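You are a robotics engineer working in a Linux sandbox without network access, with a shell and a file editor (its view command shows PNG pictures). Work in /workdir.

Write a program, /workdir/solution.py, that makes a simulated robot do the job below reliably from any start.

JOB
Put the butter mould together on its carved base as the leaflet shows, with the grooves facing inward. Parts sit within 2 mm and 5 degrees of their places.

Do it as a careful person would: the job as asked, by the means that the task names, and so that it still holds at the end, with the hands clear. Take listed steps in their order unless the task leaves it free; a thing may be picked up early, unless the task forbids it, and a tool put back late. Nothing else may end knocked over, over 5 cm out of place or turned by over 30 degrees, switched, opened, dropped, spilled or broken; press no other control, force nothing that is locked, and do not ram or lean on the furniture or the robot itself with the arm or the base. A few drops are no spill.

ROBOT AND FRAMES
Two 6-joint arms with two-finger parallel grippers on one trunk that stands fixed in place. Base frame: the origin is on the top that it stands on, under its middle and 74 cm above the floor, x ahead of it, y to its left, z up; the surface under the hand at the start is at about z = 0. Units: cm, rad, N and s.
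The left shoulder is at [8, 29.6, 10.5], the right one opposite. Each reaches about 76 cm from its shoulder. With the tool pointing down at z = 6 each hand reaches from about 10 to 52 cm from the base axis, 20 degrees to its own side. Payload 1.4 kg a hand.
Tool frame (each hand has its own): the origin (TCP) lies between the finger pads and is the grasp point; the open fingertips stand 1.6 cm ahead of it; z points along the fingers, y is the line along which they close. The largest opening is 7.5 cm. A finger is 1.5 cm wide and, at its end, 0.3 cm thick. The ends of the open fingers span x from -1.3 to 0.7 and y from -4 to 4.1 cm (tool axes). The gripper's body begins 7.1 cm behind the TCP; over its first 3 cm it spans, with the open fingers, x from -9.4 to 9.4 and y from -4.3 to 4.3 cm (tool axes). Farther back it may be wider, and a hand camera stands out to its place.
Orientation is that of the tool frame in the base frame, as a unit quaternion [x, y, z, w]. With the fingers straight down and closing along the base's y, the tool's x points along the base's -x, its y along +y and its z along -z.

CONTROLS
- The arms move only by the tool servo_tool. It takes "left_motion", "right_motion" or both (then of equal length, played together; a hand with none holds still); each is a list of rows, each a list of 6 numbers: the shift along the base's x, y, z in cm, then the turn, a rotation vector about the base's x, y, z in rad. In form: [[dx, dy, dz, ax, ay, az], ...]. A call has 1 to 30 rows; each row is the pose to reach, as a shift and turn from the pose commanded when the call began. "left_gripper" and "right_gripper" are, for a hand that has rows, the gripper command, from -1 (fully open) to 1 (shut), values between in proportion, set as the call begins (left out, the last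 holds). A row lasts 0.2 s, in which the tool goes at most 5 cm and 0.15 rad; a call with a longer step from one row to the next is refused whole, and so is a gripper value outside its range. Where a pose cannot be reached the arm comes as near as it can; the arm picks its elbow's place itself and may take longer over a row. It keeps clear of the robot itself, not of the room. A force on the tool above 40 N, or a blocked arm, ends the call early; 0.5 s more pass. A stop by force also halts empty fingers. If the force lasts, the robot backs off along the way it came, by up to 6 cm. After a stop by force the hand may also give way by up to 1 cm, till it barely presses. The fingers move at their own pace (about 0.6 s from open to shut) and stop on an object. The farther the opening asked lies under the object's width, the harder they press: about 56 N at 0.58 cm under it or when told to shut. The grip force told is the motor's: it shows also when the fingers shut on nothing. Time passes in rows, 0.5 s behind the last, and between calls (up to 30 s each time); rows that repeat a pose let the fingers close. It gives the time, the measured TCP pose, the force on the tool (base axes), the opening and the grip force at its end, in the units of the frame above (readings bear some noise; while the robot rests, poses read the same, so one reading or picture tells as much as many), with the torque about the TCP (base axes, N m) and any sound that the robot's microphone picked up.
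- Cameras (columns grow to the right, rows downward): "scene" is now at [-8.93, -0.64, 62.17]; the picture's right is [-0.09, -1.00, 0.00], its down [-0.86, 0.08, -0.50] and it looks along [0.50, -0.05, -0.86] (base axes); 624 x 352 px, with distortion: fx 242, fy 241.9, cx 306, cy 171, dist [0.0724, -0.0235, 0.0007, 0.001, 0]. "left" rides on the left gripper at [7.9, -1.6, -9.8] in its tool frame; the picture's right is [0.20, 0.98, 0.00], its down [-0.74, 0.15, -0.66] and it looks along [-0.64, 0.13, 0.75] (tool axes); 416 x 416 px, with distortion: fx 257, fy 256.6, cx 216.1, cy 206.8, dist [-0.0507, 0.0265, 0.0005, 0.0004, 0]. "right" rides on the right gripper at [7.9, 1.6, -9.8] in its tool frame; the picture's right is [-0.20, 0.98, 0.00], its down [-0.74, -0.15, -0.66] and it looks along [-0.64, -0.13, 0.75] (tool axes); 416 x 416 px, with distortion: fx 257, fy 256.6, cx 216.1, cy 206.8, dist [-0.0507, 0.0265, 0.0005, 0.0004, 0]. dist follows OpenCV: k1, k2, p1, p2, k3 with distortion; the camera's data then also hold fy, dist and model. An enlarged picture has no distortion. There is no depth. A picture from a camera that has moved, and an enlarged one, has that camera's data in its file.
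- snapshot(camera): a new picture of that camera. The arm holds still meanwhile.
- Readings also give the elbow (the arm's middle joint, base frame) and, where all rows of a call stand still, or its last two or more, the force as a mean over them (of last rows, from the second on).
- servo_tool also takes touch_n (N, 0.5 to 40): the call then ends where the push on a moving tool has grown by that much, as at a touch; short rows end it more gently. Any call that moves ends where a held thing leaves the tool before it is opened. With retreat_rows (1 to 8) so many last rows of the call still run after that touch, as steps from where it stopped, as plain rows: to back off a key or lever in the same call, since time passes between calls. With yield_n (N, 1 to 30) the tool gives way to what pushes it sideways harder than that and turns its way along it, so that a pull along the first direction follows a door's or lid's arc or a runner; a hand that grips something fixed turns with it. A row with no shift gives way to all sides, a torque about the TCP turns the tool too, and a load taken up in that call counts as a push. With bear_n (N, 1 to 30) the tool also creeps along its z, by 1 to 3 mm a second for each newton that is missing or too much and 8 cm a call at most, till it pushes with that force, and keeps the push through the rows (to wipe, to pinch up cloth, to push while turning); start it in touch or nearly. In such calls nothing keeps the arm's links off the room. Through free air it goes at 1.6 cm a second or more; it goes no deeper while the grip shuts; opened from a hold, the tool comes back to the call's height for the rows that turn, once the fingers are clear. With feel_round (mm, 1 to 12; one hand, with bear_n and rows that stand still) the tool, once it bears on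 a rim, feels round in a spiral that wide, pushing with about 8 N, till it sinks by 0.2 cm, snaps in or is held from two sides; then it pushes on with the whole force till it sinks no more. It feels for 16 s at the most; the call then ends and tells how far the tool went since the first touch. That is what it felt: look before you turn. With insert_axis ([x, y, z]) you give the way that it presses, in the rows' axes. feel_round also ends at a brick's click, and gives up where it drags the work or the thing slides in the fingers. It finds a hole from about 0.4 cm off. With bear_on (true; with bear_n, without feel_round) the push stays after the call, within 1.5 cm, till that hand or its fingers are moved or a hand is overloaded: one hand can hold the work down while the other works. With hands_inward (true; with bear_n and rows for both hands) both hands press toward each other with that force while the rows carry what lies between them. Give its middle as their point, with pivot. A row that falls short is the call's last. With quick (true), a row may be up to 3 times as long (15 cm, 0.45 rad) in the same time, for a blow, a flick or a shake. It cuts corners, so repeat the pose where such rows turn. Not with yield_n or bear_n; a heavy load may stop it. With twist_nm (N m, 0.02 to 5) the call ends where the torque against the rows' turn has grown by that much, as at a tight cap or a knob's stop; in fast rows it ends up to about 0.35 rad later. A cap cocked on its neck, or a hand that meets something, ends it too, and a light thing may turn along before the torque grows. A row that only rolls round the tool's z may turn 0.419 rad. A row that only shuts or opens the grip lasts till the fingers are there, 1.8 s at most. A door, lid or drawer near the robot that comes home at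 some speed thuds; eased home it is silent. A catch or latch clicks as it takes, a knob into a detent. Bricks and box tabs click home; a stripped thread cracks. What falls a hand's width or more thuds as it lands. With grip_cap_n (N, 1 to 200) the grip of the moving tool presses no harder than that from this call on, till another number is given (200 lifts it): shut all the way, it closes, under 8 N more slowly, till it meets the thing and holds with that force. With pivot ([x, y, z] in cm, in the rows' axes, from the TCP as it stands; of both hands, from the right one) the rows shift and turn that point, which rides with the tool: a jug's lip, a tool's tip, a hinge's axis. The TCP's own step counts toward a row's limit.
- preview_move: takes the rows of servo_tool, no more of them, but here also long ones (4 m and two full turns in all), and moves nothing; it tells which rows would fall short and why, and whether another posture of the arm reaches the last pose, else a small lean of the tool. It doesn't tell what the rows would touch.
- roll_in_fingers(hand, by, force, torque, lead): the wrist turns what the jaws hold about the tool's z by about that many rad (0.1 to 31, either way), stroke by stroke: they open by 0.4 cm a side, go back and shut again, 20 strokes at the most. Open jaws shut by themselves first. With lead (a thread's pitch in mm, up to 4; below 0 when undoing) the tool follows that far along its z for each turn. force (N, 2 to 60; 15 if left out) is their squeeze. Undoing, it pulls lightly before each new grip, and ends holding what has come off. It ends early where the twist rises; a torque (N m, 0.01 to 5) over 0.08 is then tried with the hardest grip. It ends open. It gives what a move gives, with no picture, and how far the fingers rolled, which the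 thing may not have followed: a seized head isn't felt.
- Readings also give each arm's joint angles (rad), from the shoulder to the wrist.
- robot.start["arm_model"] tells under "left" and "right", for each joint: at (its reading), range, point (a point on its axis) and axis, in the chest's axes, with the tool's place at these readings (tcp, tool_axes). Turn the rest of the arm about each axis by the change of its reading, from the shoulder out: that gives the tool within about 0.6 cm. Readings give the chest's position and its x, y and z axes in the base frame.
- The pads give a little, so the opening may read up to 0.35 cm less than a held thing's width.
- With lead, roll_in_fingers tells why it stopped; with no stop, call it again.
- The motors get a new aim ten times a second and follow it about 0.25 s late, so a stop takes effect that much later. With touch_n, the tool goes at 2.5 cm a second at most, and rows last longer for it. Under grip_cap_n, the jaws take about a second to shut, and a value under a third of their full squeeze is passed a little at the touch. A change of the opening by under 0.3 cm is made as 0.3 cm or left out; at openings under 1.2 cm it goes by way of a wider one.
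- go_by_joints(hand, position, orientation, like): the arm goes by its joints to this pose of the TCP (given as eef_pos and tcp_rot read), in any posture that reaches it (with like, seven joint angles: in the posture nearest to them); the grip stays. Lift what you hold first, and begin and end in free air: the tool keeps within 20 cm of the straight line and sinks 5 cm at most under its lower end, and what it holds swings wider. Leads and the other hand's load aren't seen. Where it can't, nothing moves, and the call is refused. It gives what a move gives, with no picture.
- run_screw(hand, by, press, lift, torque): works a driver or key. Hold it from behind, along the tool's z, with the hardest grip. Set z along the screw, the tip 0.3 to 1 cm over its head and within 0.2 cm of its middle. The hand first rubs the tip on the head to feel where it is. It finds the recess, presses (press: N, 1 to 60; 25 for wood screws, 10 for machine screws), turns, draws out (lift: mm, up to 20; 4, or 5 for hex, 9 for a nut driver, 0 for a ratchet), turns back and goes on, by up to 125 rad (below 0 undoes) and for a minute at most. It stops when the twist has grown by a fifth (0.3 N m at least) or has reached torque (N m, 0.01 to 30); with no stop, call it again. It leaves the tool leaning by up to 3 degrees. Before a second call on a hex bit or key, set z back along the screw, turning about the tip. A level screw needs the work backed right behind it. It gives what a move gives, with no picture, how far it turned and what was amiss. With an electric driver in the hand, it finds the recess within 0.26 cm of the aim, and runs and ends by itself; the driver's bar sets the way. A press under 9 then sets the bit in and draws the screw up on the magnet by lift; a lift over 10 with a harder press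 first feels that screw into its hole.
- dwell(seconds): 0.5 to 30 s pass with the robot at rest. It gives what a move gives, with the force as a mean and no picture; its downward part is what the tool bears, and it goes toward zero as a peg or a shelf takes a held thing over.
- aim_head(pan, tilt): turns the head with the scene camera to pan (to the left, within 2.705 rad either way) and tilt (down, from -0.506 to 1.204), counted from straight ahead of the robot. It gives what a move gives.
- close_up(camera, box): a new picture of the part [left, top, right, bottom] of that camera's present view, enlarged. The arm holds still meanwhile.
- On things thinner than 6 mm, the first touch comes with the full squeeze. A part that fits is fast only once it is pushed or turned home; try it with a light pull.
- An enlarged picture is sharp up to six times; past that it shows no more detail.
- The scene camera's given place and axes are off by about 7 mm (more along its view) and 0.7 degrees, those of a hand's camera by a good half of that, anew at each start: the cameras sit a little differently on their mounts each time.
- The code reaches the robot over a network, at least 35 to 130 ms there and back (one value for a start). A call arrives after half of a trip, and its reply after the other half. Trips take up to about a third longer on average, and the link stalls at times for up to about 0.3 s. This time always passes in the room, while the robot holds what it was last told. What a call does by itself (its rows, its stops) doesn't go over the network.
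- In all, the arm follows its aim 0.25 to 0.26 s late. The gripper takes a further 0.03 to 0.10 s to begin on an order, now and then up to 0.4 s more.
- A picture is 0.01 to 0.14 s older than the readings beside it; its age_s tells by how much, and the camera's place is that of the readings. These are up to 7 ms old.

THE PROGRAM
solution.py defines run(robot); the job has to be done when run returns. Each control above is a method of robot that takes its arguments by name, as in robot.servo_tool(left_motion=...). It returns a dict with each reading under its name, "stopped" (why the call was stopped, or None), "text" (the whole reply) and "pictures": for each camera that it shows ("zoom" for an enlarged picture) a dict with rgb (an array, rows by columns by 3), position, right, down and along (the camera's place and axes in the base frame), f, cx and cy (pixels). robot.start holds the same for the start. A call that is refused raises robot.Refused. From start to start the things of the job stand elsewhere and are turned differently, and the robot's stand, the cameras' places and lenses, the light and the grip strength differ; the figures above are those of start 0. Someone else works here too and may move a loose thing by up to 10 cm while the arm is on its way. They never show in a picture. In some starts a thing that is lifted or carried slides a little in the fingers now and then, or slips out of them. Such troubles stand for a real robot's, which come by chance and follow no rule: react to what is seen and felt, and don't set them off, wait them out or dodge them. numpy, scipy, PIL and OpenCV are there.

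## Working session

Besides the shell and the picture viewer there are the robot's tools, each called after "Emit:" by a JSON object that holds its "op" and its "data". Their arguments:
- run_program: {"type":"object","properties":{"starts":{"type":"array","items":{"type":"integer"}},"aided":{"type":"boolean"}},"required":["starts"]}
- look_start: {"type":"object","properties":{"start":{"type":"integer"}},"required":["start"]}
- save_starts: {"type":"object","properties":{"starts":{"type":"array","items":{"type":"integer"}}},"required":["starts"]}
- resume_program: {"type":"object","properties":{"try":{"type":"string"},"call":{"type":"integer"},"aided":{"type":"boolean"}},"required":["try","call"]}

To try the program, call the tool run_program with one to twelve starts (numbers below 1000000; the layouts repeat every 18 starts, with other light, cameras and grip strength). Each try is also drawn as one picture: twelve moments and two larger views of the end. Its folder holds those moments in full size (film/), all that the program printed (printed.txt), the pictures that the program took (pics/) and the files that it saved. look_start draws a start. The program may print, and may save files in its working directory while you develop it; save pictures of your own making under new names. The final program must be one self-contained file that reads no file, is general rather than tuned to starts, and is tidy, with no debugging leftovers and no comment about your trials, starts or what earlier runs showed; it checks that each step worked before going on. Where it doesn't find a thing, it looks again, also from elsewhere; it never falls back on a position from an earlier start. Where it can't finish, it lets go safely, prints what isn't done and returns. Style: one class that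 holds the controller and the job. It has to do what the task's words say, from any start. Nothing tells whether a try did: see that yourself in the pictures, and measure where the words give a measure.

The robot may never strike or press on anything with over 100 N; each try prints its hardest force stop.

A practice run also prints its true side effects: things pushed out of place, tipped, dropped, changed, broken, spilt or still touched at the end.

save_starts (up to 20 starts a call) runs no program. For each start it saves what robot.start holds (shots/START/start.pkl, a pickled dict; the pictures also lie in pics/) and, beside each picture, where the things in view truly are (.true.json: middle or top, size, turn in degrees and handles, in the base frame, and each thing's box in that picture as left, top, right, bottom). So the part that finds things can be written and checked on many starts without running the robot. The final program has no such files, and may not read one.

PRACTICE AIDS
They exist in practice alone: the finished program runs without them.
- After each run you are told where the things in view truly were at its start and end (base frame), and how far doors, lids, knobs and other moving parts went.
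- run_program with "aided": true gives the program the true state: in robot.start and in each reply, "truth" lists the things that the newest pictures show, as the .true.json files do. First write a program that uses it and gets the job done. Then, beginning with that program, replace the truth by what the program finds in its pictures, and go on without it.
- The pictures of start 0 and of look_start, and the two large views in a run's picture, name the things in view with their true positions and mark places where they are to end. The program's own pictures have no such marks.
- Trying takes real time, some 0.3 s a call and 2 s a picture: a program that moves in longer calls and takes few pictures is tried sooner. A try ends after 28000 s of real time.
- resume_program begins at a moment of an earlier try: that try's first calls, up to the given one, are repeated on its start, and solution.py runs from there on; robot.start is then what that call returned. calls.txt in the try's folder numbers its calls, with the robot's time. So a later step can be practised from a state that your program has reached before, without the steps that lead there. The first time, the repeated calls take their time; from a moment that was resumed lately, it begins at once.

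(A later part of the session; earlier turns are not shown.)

Emit:
{"op": "run_program", "data": {"starts": [206,207,212,214,217,218,219,220,221,222,223,232]}}

```text
start 206: the program ran to its end; ended at 450 s after 294 calls; force stops 0; side effects: none; picture: runs/026_start206/film.png
truly, at the start (base frame, cm): carved mould base middle [46.7, -16.8, 1.1], turned 33.0 degrees; grooved mould side middle [18.5, -17.1, 3.1], turned -35.0 degrees; mould end board middle [30.4, -31.6, 2.7], turned -69.0 degrees; brass tie middle [27.8, -15.8, 1.3], turned 9.0 degrees; grooved mould side middle [19.3, -4.8, 3.1], turned -82.0 degrees; mould end board middle [47.8, -40.2, 2.7], turned -41.0 degrees; brass tie middle [54.7, -47.1, 1.3], turned 84.0 degrees; butter plunger middle [27.3, 12.1, 4.2], turned 89.0 degrees; coarse salt crock middle [21.2, 45.3, 6.0], turned -30.0 degrees; butter mould leaflet middle [61.9, 1.6, 13.3], turned -43.0 degrees
truly, at the end (base frame, cm): carved mould base middle [44.4, -19.9, 1.1], turned 43.0 degrees; grooved mould side middle [46.9, -22.7, 4.5], turned 43.0 degrees; mould end board middle [40.1, -23.9, 4.9], turned -138.0 degrees; brass tie middle [49.9, -15.0, 7.1], turned -137.0 degrees; grooved mould side middle [41.9, -17.2, 4.5], turned -137.0 degrees; mould end board middle [48.7, -16.0, 4.9], turned -137.0 degrees; brass tie middle [39.0, -24.9, 7.1], turned 43.0 degrees; butter plunger middle [44.4, -20.0, 6.4], turned 42.0 degrees; coarse salt crock middle [21.2, 45.3, 6.0], turned -30.0 degrees
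The butter mould is put together.
calls 295 real 451 cpu 41 seated 7

start 207: the program ran to its end; ended at 411 s after 273 calls; force stops 0; side effects: none; picture: runs/026_start207/film.png
truly, at the start (base frame, cm): carved mould base middle [36.8, -3.8, 1.1], turned 146.0 degrees; grooved mould side middle [10.4, 2.0, 3.1], turned -51.0 degrees; mould end board middle [32.3, -30.7, 2.7], turned -30.0 degrees; brass tie middle [56.2, -33.2, 1.3], turned 77.0 degrees; grooved mould side middle [13.3, 5.8, 3.1], turned -45.0 degrees; mould end board middle [40.6, -33.6, 2.7], turned -5.0 degrees; brass tie middle [24.0, -10.2, 1.3], turned -172.0 degrees; butter plunger middle [21.6, 11.3, 4.2], turned -127.0 degrees; butter mould leaflet middle [49.9, 14.5, 13.3], turned -46.0 degrees; coarse salt crock middle [14.1, 52.3, 6.0], turned -30.0 degrees
truly, at the end (base frame, cm): carved mould base middle [36.8, -3.8, 1.1], turned 146.0 degrees; grooved mould side middle [38.9, -0.7, 4.5], turned 146.0 degrees; mould end board middle [32.0, -0.6, 4.9], turned -34.0 degrees; brass tie middle [30.7, 0.4, 7.1], turned 146.0 degrees; grooved mould side middle [34.7, -6.9, 4.5], turned -34.0 degrees; mould end board middle [41.6, -7.1, 4.9], turned 146.0 degrees; brass tie middle [42.9, -8.0, 7.1], turned 146.0 degrees; butter plunger middle [36.8, -3.8, 6.4], turned 146.0 degrees; coarse salt crock middle [14.1, 52.3, 6.0], turned -30.0 degrees; butter mould leaflet middle [49.9, 14.5, 13.3], turned -46.0 degrees
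The butter mould is put together.
calls 274 real 450 cpu 43 seated 7

start 212: the program ran to its end; ended at 655 s after 448 calls; force stops 0; side effects: none; picture: runs/026_start212/film.png
truly, at the start (base frame, cm): carved mould base middle [41.4, -13.8, 1.1], turned -150.0 degrees; grooved mould side middle [16.5, -9.5, 3.1], turned -34.0 degrees; mould end board middle [37.1, -34.8, 2.7], turned -65.0 degrees; brass tie middle [56.2, -21.5, 1.3], turned -38.0 degrees; grooved mould side middle [20.4, -1.4, 3.1], turned -45.0 degrees; mould end board middle [54.9, -36.6, 2.7], turned -69.0 degrees; brass tie middle [67.2, -28.6, 1.3], turned 66.0 degrees; butter plunger middle [31.2, 3.4, 4.2], turned -108.0 degrees; coarse salt crock middle [21.2, 45.3, 6.0], turned -30.0 degrees; butter mould leaflet middle [60.7, 4.7, 13.3], turned -46.0 degrees
truly, at the end (base frame, cm): carved mould base middle [39.0, -17.0, 1.1], turned -131.0 degrees; grooved mould side middle [41.8, -19.4, 4.5], turned 49.0 degrees; mould end board middle [35.1, -21.4, 4.9], turned -131.0 degrees; brass tie middle [43.8, -11.5, 7.1], turned -131.0 degrees; grooved mould side middle [36.2, -14.6, 4.5], turned -131.0 degrees; mould end board middle [42.8, -12.6, 4.9], turned -131.0 degrees; brass tie middle [34.0, -22.7, 7.1], turned 49.0 degrees; butter plunger middle [38.9, -17.1, 6.4], turned -131.0 degrees; coarse salt crock middle [21.2, 45.3, 6.0], turned -30.0 degrees
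80 the side slipped out of the fingers
112 the left hand does not see the parts where they were
125 the left hand does not see the parts where they were
135 the left hand does not see the parts where they were
176 a side has its grooves on the other face
The butter mould is put together.
calls 449 real 615 cpu 64 seated 7

start 214: the program ran to its end; ended at 398 s after 286 calls; force stops 0; side effects: none; picture: runs/026_start214/film.png
truly, at the start (base frame, cm): carved mould base middle [41.6, 10.4, 1.1], turned -88.0 degrees; grooved mould side middle [42.8, 45.0, 3.1], turned -134.0 degrees; mould end board middle [19.6, 10.4, 2.7], turned -155.0 degrees; brass tie middle [24.1, 27.5, 1.3], turned -93.0 degrees; grooved mould side middle [56.9, 35.2, 3.1], turned -123.0 degrees; mould end board middle [29.6, -0.6, 2.7], turned -145.0 degrees; brass tie middle [12.9, -0.7, 1.3], turned 158.0 degrees; butter plunger middle [59.7, 21.2, 4.2], turned 157.0 degrees; glazed butter bowl middle [23.5, -43.3, 3.6], turned 135.0 degrees; butter mould leaflet middle [60.2, -5.8, 13.3], turned -135.0 degrees
truly, at the end (base frame, cm): carved mould base middle [41.6, 10.4, 1.1], turned -88.0 degrees; grooved mould side middle [37.9, 10.3, 4.5], turned -88.0 degrees; mould end board middle [41.8, 4.7, 4.9], turned -88.0 degrees; brass tie middle [41.3, 17.8, 7.1], turned -87.0 degrees; grooved mould side middle [45.3, 10.6, 4.5], turned 92.0 degrees; mould end board middle [41.3, 16.2, 4.9], turned -88.0 degrees; brass tie middle [41.9, 3.1, 7.1], turned -88.0 degrees; butter plunger middle [41.6, 10.4, 6.4], turned 92.0 degrees; glazed butter bowl middle [23.5, -43.3, 3.6], turned 135.0 degrees
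237 the plunger slipped out of the fingers
The butter mould is put together.
calls 287 real 417 cpu 42 seated 7

start 217: the program ran to its end; ended at 458 s after 300 calls; force stops 0; side effects: none; picture: runs/026_start217/film.png
truly, at the start (base frame, cm): carved mould base middle [30.2, 32.6, 1.1], turned -49.0 degrees; grooved mould side middle [53.7, 39.7, 3.1], turned -130.0 degrees; mould end board middle [26.6, 12.2, 2.7], turned -170.0 degrees; brass tie middle [31.6, 1.7, 1.3], turned -13.0 degrees; grooved mould side middle [58.8, 35.3, 3.1], turned -148.0 degrees; mould end board middle [25.1, -3.6, 2.7], turned -137.0 degrees; brass tie middle [44.7, 9.4, 1.3], turned 162.0 degrees; butter plunger middle [61.2, 24.0, 4.2], turned -140.0 degrees; glazed butter bowl middle [23.5, -43.3, 3.6], turned 135.0 degrees; butter mould leaflet middle [63.4, -0.9, 13.3], turned -136.0 degrees
truly, at the end (base frame, cm): carved mould base middle [30.2, 32.6, 1.1], turned -49.0 degrees; grooved mould side middle [33.1, 35.0, 4.5], turned 131.0 degrees; mould end board middle [34.1, 28.2, 4.9], turned -49.0 degrees; brass tie middle [35.1, 27.0, 7.1], turned 131.0 degrees; grooved mould side middle [27.5, 30.1, 4.5], turned -49.0 degrees; mould end board middle [26.4, 36.9, 4.9], turned -49.0 degrees; brass tie middle [25.4, 38.1, 7.1], turned -49.0 degrees; butter plunger middle [30.3, 32.6, 6.4], turned -50.0 degrees; glazed butter bowl middle [23.5, -43.3, 3.6], turned 135.0 degrees
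The butter mould is put together.
calls 301 real 481 cpu 42 seated 7

start 218: the program ran to its end; ended at 452 s after 318 calls; force stops 0; side effects: none; picture: runs/026_start218/film.png
truly, at the start (base frame, cm): carved mould base middle [34.4, -16.7, 1.1], turned 44.0 degrees; grooved mould side middle [8.8, -10.9, 3.1], turned -6.0 degrees; mould end board middle [37.2, -31.5, 2.7], turned -31.0 degrees; brass tie middle [48.8, -28.9, 1.3], turned 62.0 degrees; grooved mould side middle [17.7, -6.7, 3.1], turned -36.0 degrees; mould end board middle [42.3, -41.9, 2.7], turned -52.0 degrees; brass tie middle [57.0, -41.2, 1.3], turned 164.0 degrees; butter plunger middle [20.7, 15.5, 4.2], turned 58.0 degrees; butter mould leaflet middle [59.2, -4.2, 13.3], turned -46.0 degrees; coarse salt crock middle [14.1, 45.3, 6.0], turned -30.0 degrees
truly, at the end (base frame, cm): carved mould base middle [34.4, -16.7, 1.1], turned 44.0 degrees; grooved mould side middle [37.0, -19.4, 4.5], turned 44.0 degrees; mould end board middle [38.5, -12.6, 4.9], turned 44.0 degrees; brass tie middle [29.1, -22.0, 7.1], turned 45.0 degrees; grooved mould side middle [31.8, -14.1, 4.5], turned -135.0 degrees; mould end board middle [30.2, -20.8, 4.9], turned -135.0 degrees; brass tie middle [39.7, -11.6, 7.1], turned 45.0 degrees; butter plunger middle [34.5, -16.7, 6.4], turned 45.0 degrees; coarse salt crock middle [14.1, 45.3, 6.0], turned -30.0 degrees
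207 the tie slipped out of the fingers
The butter mould is put together.
calls 319 real 480 cpu 50 seated 7

start 219: the program ran to its end; ended at 410 s after 287 calls; force stops 0; side effects: none; picture: runs/026_start219/film.png
truly, at the start (base frame, cm): carved mould base middle [36.5, -16.7, 1.1], turned -141.0 degrees; grooved mould side middle [17.8, -9.7, 3.1], turned -30.0 degrees; mould end board middle [46.2, -36.6, 2.7], turned -75.0 degrees; brass tie middle [74.4, -30.3, 1.3], turned -99.0 degrees; grooved mould side middle [24.0, 1.0, 3.1], turned -26.0 degrees; mould end board middle [56.3, -30.2, 2.7], turned -45.0 degrees; brass tie middle [64.4, -35.8, 1.3], turned -140.0 degrees; butter plunger middle [28.3, 12.6, 4.2], turned 46.0 degrees; coarse salt crock middle [21.2, 45.3, 6.0], turned -30.0 degrees; butter mould leaflet middle [57.4, 1.1, 13.3], turned -51.0 degrees
truly, at the end (base frame, cm): carved mould base middle [36.4, -16.7, 1.1], turned -141.0 degrees; grooved mould side middle [38.8, -19.5, 4.5], turned 39.0 degrees; mould end board middle [31.9, -20.3, 4.9], turned -141.0 degrees; brass tie middle [30.7, -21.3, 7.1], turned -141.0 degrees; grooved mould side middle [34.1, -13.8, 4.5], turned -141.0 degrees; mould end board middle [41.0, -13.0, 4.9], turned -141.0 degrees; brass tie middle [42.2, -12.0, 7.1], turned -141.0 degrees; butter plunger middle [36.3, -16.7, 6.4], turned 39.0 degrees; coarse salt crock middle [21.2, 45.3, 6.0], turned -30.0 degrees
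The butter mould is put together.
calls 288 real 427 cpu 42 seated 7

start 220: the program ran to its end; ended at 656 s after 431 calls; force stops 0; side effects: none; picture: runs/026_start220/film.png
truly, at the start (base frame, cm): carved mould base middle [30.3, -27.0, 1.1], turned 49.0 degrees; grooved mould side middle [15.1, -4.8, 3.1], turned -61.0 degrees; mould end board middle [43.8, -31.7, 2.7], turned -50.0 degrees; brass tie middle [40.7, -13.2, 1.3], turned 177.0 degrees; grooved mould side middle [20.9, 2.8, 3.1], turned -31.0 degrees; mould end board middle [50.1, -40.1, 2.7], turned -37.0 degrees; brass tie middle [65.6, -28.2, 1.3], turned -84.0 degrees; butter plunger middle [42.3, -0.3, 4.2], turned 149.0 degrees; coarse salt crock middle [21.2, 45.3, 6.0], turned -30.0 degrees; butter mould leaflet middle [53.7, 13.2, 13.3], turned -45.0 degrees
truly, at the end (base frame, cm): carved mould base middle [30.3, -27.0, 1.1], turned 49.0 degrees; grooved mould side middle [27.5, -24.6, 4.5], turned -131.0 degrees; mould end board middle [26.5, -31.4, 4.9], turned -131.0 degrees; brass tie middle [25.4, -32.7, 7.1], turned -131.0 degrees; grooved mould side middle [33.1, -29.4, 4.5], turned 49.0 degrees; mould end board middle [34.1, -22.6, 4.9], turned -131.0 degrees; brass tie middle [35.1, -21.4, 7.1], turned -132.0 degrees; butter plunger middle [30.3, -27.0, 6.4], turned 49.0 degrees; coarse salt crock middle [21.2, 45.3, 6.0], turned -30.0 degrees
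171 the tie slipped out of the fingers
182 a tie has rolled over
273 the tie slipped out of the fingers
The butter mould is put together.
calls 432 real 635 cpu 68 seated 7

start 221: the program ran to its end; ended at 431 s after 312 calls; force stops 0; side effects: none; picture: runs/026_start221/film.png
truly, at the start (base frame, cm): carved mould base middle [42.4, -12.8, 1.1], turned -20.0 degrees; grooved mould side middle [13.2, -16.9, 3.1], turned -70.0 degrees; mould end board middle [51.2, -31.3, 2.7], turned -72.0 degrees; brass tie middle [68.9, -29.4, 1.3], turned 23.0 degrees; grooved mould side middle [25.7, 7.0, 3.1], turned -38.0 degrees; mould end board middle [57.8, -36.3, 2.7], turned -56.0 degrees; brass tie middle [28.8, -21.5, 1.3], turned 35.0 degrees; butter plunger middle [38.9, 21.7, 4.2], turned 83.0 degrees; coarse salt crock middle [21.2, 45.3, 6.0], turned -30.0 degrees; butter mould leaflet middle [62.0, 3.6, 13.3], turned -45.0 degrees
truly, at the end (base frame, cm): carved mould base middle [42.4, -12.8, 1.1], turned -20.0 degrees; grooved mould side middle [43.6, -9.4, 4.5], turned 160.0 degrees; mould end board middle [36.8, -10.9, 4.9], turned -20.0 degrees; brass tie middle [49.3, -15.4, 7.1], turned 160.0 degrees; grooved mould side middle [41.1, -16.3, 4.5], turned -20.0 degrees; mould end board middle [47.8, -14.8, 4.9], turned -20.0 degrees; brass tie middle [35.4, -10.4, 7.1], turned 160.0 degrees; butter plunger middle [42.4, -13.0, 6.4], turned -20.0 degrees; coarse salt crock middle [21.2, 45.3, 6.0], turned -30.0 degrees
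130 the right hand does not see the parts where they were
The butter mould is put together.
calls 313 real 461 cpu 43 seated 7

start 222: the program ran to its end; ended at 444 s after 303 calls; force stops 0; side effects: none; picture: runs/026_start222/film.png
truly, at the start (base frame, cm): carved mould base middle [25.4, -9.6, 1.1], turned -140.0 degrees; grooved mould side middle [3.7, -14.1, 3.1], turned -36.0 degrees; mould end board middle [35.4, -31.5, 2.7], turned -53.0 degrees; brass tie middle [46.8, -22.2, 1.3], turned 16.0 degrees; grooved mould side middle [10.7, 4.5, 3.1], turned -73.0 degrees; mould end board middle [35.3, -38.9, 2.7], turned -22.0 degrees; brass tie middle [16.2, -24.6, 1.3], turned 110.0 degrees; butter plunger middle [21.6, 23.5, 4.2], turned -43.0 degrees; coarse salt crock middle [10.6, 48.8, 6.0], turned -30.0 degrees; butter mould leaflet middle [51.6, 8.1, 13.3], turned -44.0 degrees
truly, at the end (base frame, cm): carved mould base middle [25.4, -9.6, 1.1], turned -140.0 degrees; grooved mould side middle [27.8, -12.4, 4.5], turned 40.0 degrees; mould end board middle [20.9, -13.3, 4.9], turned 40.0 degrees; brass tie middle [31.1, -4.8, 7.1], turned -140.0 degrees; grooved mould side middle [23.1, -6.7, 4.5], turned -140.0 degrees; mould end board middle [29.9, -5.9, 4.9], turned -140.0 degrees; brass tie middle [19.7, -14.4, 7.1], turned -140.0 degrees; butter plunger middle [25.4, -9.7, 6.4], turned -140.0 degrees; coarse salt crock middle [10.6, 48.8, 6.0], turned -30.0 degrees
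The butter mould is put together.
calls 304 real 467 cpu 48 seated 7

start 223: the program ran to its end; ended at 456 s after 309 calls; force stops 0; side effects: none; picture: runs/026_start223/film.png
truly, at the start (base frame, cm): carved mould base middle [44.6, 20.7, 1.1], turned -28.0 degrees; grooved mould side middle [51.3, 50.1, 3.1], turned -113.0 degrees; mould end board middle [18.7, 23.8, 2.7], turned -144.0 degrees; brass tie middle [37.3, 3.5, 1.3], turned -164.0 degrees; grooved mould side middle [63.1, 32.1, 3.1], turned -161.0 degrees; mould end board middle [25.8, 2.9, 2.7], turned -113.0 degrees; brass tie middle [31.2, 10.2, 1.3], turned -33.0 degrees; butter plunger middle [30.3, 37.6, 4.2], turned 122.0 degrees; glazed butter bowl middle [23.5, -36.3, 3.6], turned 135.0 degrees; butter mould leaflet middle [60.0, 0.9, 13.3], turned -137.0 degrees
truly, at the end (base frame, cm): carved mould base middle [45.2, 22.3, 1.1], turned -38.0 degrees; grooved mould side middle [47.5, 25.2, 4.5], turned 142.0 degrees; mould end board middle [49.8, 18.7, 4.9], turned 142.0 degrees; brass tie middle [39.4, 26.8, 7.1], turned -38.0 degrees; grooved mould side middle [42.9, 19.4, 4.5], turned -38.0 degrees; mould end board middle [40.6, 25.9, 4.9], turned -38.0 degrees; brass tie middle [51.0, 17.7, 7.1], turned -38.0 degrees; butter plunger middle [45.1, 22.3, 6.4], turned 142.0 degrees; glazed butter bowl middle [23.5, -36.3, 3.6], turned 135.0 degrees
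The butter mould is put together.
calls 310 real 459 cpu 43 seated 7

start 232: the program ran to its end; ended at 371 s after 270 calls; force stops 0; side effects: none; picture: runs/026_start232/film.png
truly, at the start (base frame, cm): carved mould base middle [41.6, 10.4, 1.1], turned -88.0 degrees; grooved mould side middle [42.8, 45.0, 3.1], turned -134.0 degrees; mould end board middle [19.6, 10.4, 2.7], turned -155.0 degrees; brass tie middle [24.1, 27.5, 1.3], turned -93.0 degrees; grooved mould side middle [56.9, 35.2, 3.1], turned -123.0 degrees; mould end board middle [29.6, -0.6, 2.7], turned -145.0 degrees; brass tie middle [12.9, -0.7, 1.3], turned 158.0 degrees; butter plunger middle [59.7, 21.2, 4.2], turned 157.0 degrees; glazed butter bowl middle [23.5, -43.3, 3.6], turned 135.0 degrees; butter mould leaflet middle [60.2, -5.8, 13.3], turned -135.0 degrees
truly, at the end (base frame, cm): carved mould base middle [41.6, 10.5, 1.1], turned -88.0 degrees; grooved mould side middle [37.9, 10.3, 4.5], turned -88.0 degrees; mould end board middle [41.3, 16.3, 4.9], turned -88.0 degrees; brass tie middle [41.2, 17.8, 7.1], turned -88.0 degrees; grooved mould side middle [45.3, 10.6, 4.5], turned 92.0 degrees; mould end board middle [41.8, 4.6, 4.9], turned -88.0 degrees; brass tie middle [41.9, 3.0, 7.1], turned -88.0 degrees; butter plunger middle [41.6, 10.4, 6.4], turned 92.0 degrees; glazed butter bowl middle [23.5, -43.3, 3.6], turned 135.0 degrees
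97 a plunger has been moved
The butter mould is put together.
calls 271 real 409 cpu 40 seated 7
```

```bash
cd /workdir && ls && wc -l src/*.py && cat build.py
```

```text
__pycache__
build.py
built.py
check.py
dev.py
ed.py
exp_lib.py
harness.py
mont.py
pics
runs
shots
show.sh
solution.py
src
start0
tmp
    84 src/a_math.py
    60 src/b_shapes.py
   347 src/c_vision.py
   112 src/d_arm.py
    76 src/e_room.py
   148 src/f_parts.py
    47 src/g_hand.py
    91 src/h_grips.py
   192 src/m_core.py
   176 src/n_survey.py
   167 src/o_plan.py
   189 src/p_look.py
   269 src/q_job.py
  1958 total
"""python3 build.py [final|dev|<TestClass>]: built.py = the core; solution.py = core + run (final) or core + harness."""
import glob,sys,re
def source(): return ''.join(open(f).read() for f in sorted(glob.glob('/workdir/src/*.py')))
if __name__=='__main__':
    core=source(); open('/workdir/built.py','w').write(core)
    mode=sys.argv[1] if sys.argv[1:] else 'Dev'
    if mode=='final':
        core=re.sub(r'\n    def (note|trace|trace_seat)\(self, \*_\):\n        pass\n','',core)
        core=re.sub(r'\n +self\.(note|trace|trace_seat)\(.*','',core)
        core=core.replace('\n    def report(self, trouble):\n        print(trouble)\n','').replace('self.report(','print(')
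        core=core.replace('rgb=picture["rgb"], ','')
        out=core+'\n\ndef run(robot):\n    MouldBuilder(robot).build()\n'
    else:
        out=core+open('/workdir/harness.py').read().split('#TAIL')[1]+f'\ndef run(robot): go(robot,({mode},)[int(robot.start["pictures"]["scene"]["rgb"].sum())%len(({mode},))])\n'
    open('/workdir/solution.py','w').write(out)
```

```bash
cd /workdir && cat show.sh; cat check.py; ls -d */ | head; ls runs 2>/dev/null | tail -5
```

```text
#!/bin/bash
# show.sh RUN [pattern]: condensed dev log
grep -v '^  File\|^    \|^$' /workdir/runs/$1/dev.txt | sed -E 's/ (tie|board|side|plunger|base):([0-9]+),(0\.[7-9][0-9]|1\.00)//g' | grep -E "${2:-.}" | cut -c1-200
"""check.py RUNPREFIX: compact summary of dev logs"""
import sys,glob,re,pickle
for d in sorted(glob.glob(f'/workdir/runs/{sys.argv[1]}_start*'),key=lambda d:int(d.split('start')[1])):
    L=open(d+'/dev.txt').read().splitlines()
    c=lambda p:sum(bool(re.search(p,l)) for l in L)
    F=max(max(abs(float(x)) for x in re.search(r'F \[(.*?)\]',l).group(1).split(',')) for l in L if ' F [' in l)
    print(d.split('start')[1],'takes',c('at grip'),'hovers',c('hover seen'),'wiggles',c('wiggled'),'downs',c('down seen'),'rests',c('put down'),'refind',c('sw=-1'),'Fmax',F,[l.split('TROUBLE')[0].split()[0]+l.split('TROUBLE')[1] for l in L if 'TROUBLE' in l][:4])
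__pycache__/
pics/
runs/
shots/
src/
start0/
tmp/
026_start220
026_start221
026_start222
026_start223
026_start232
```

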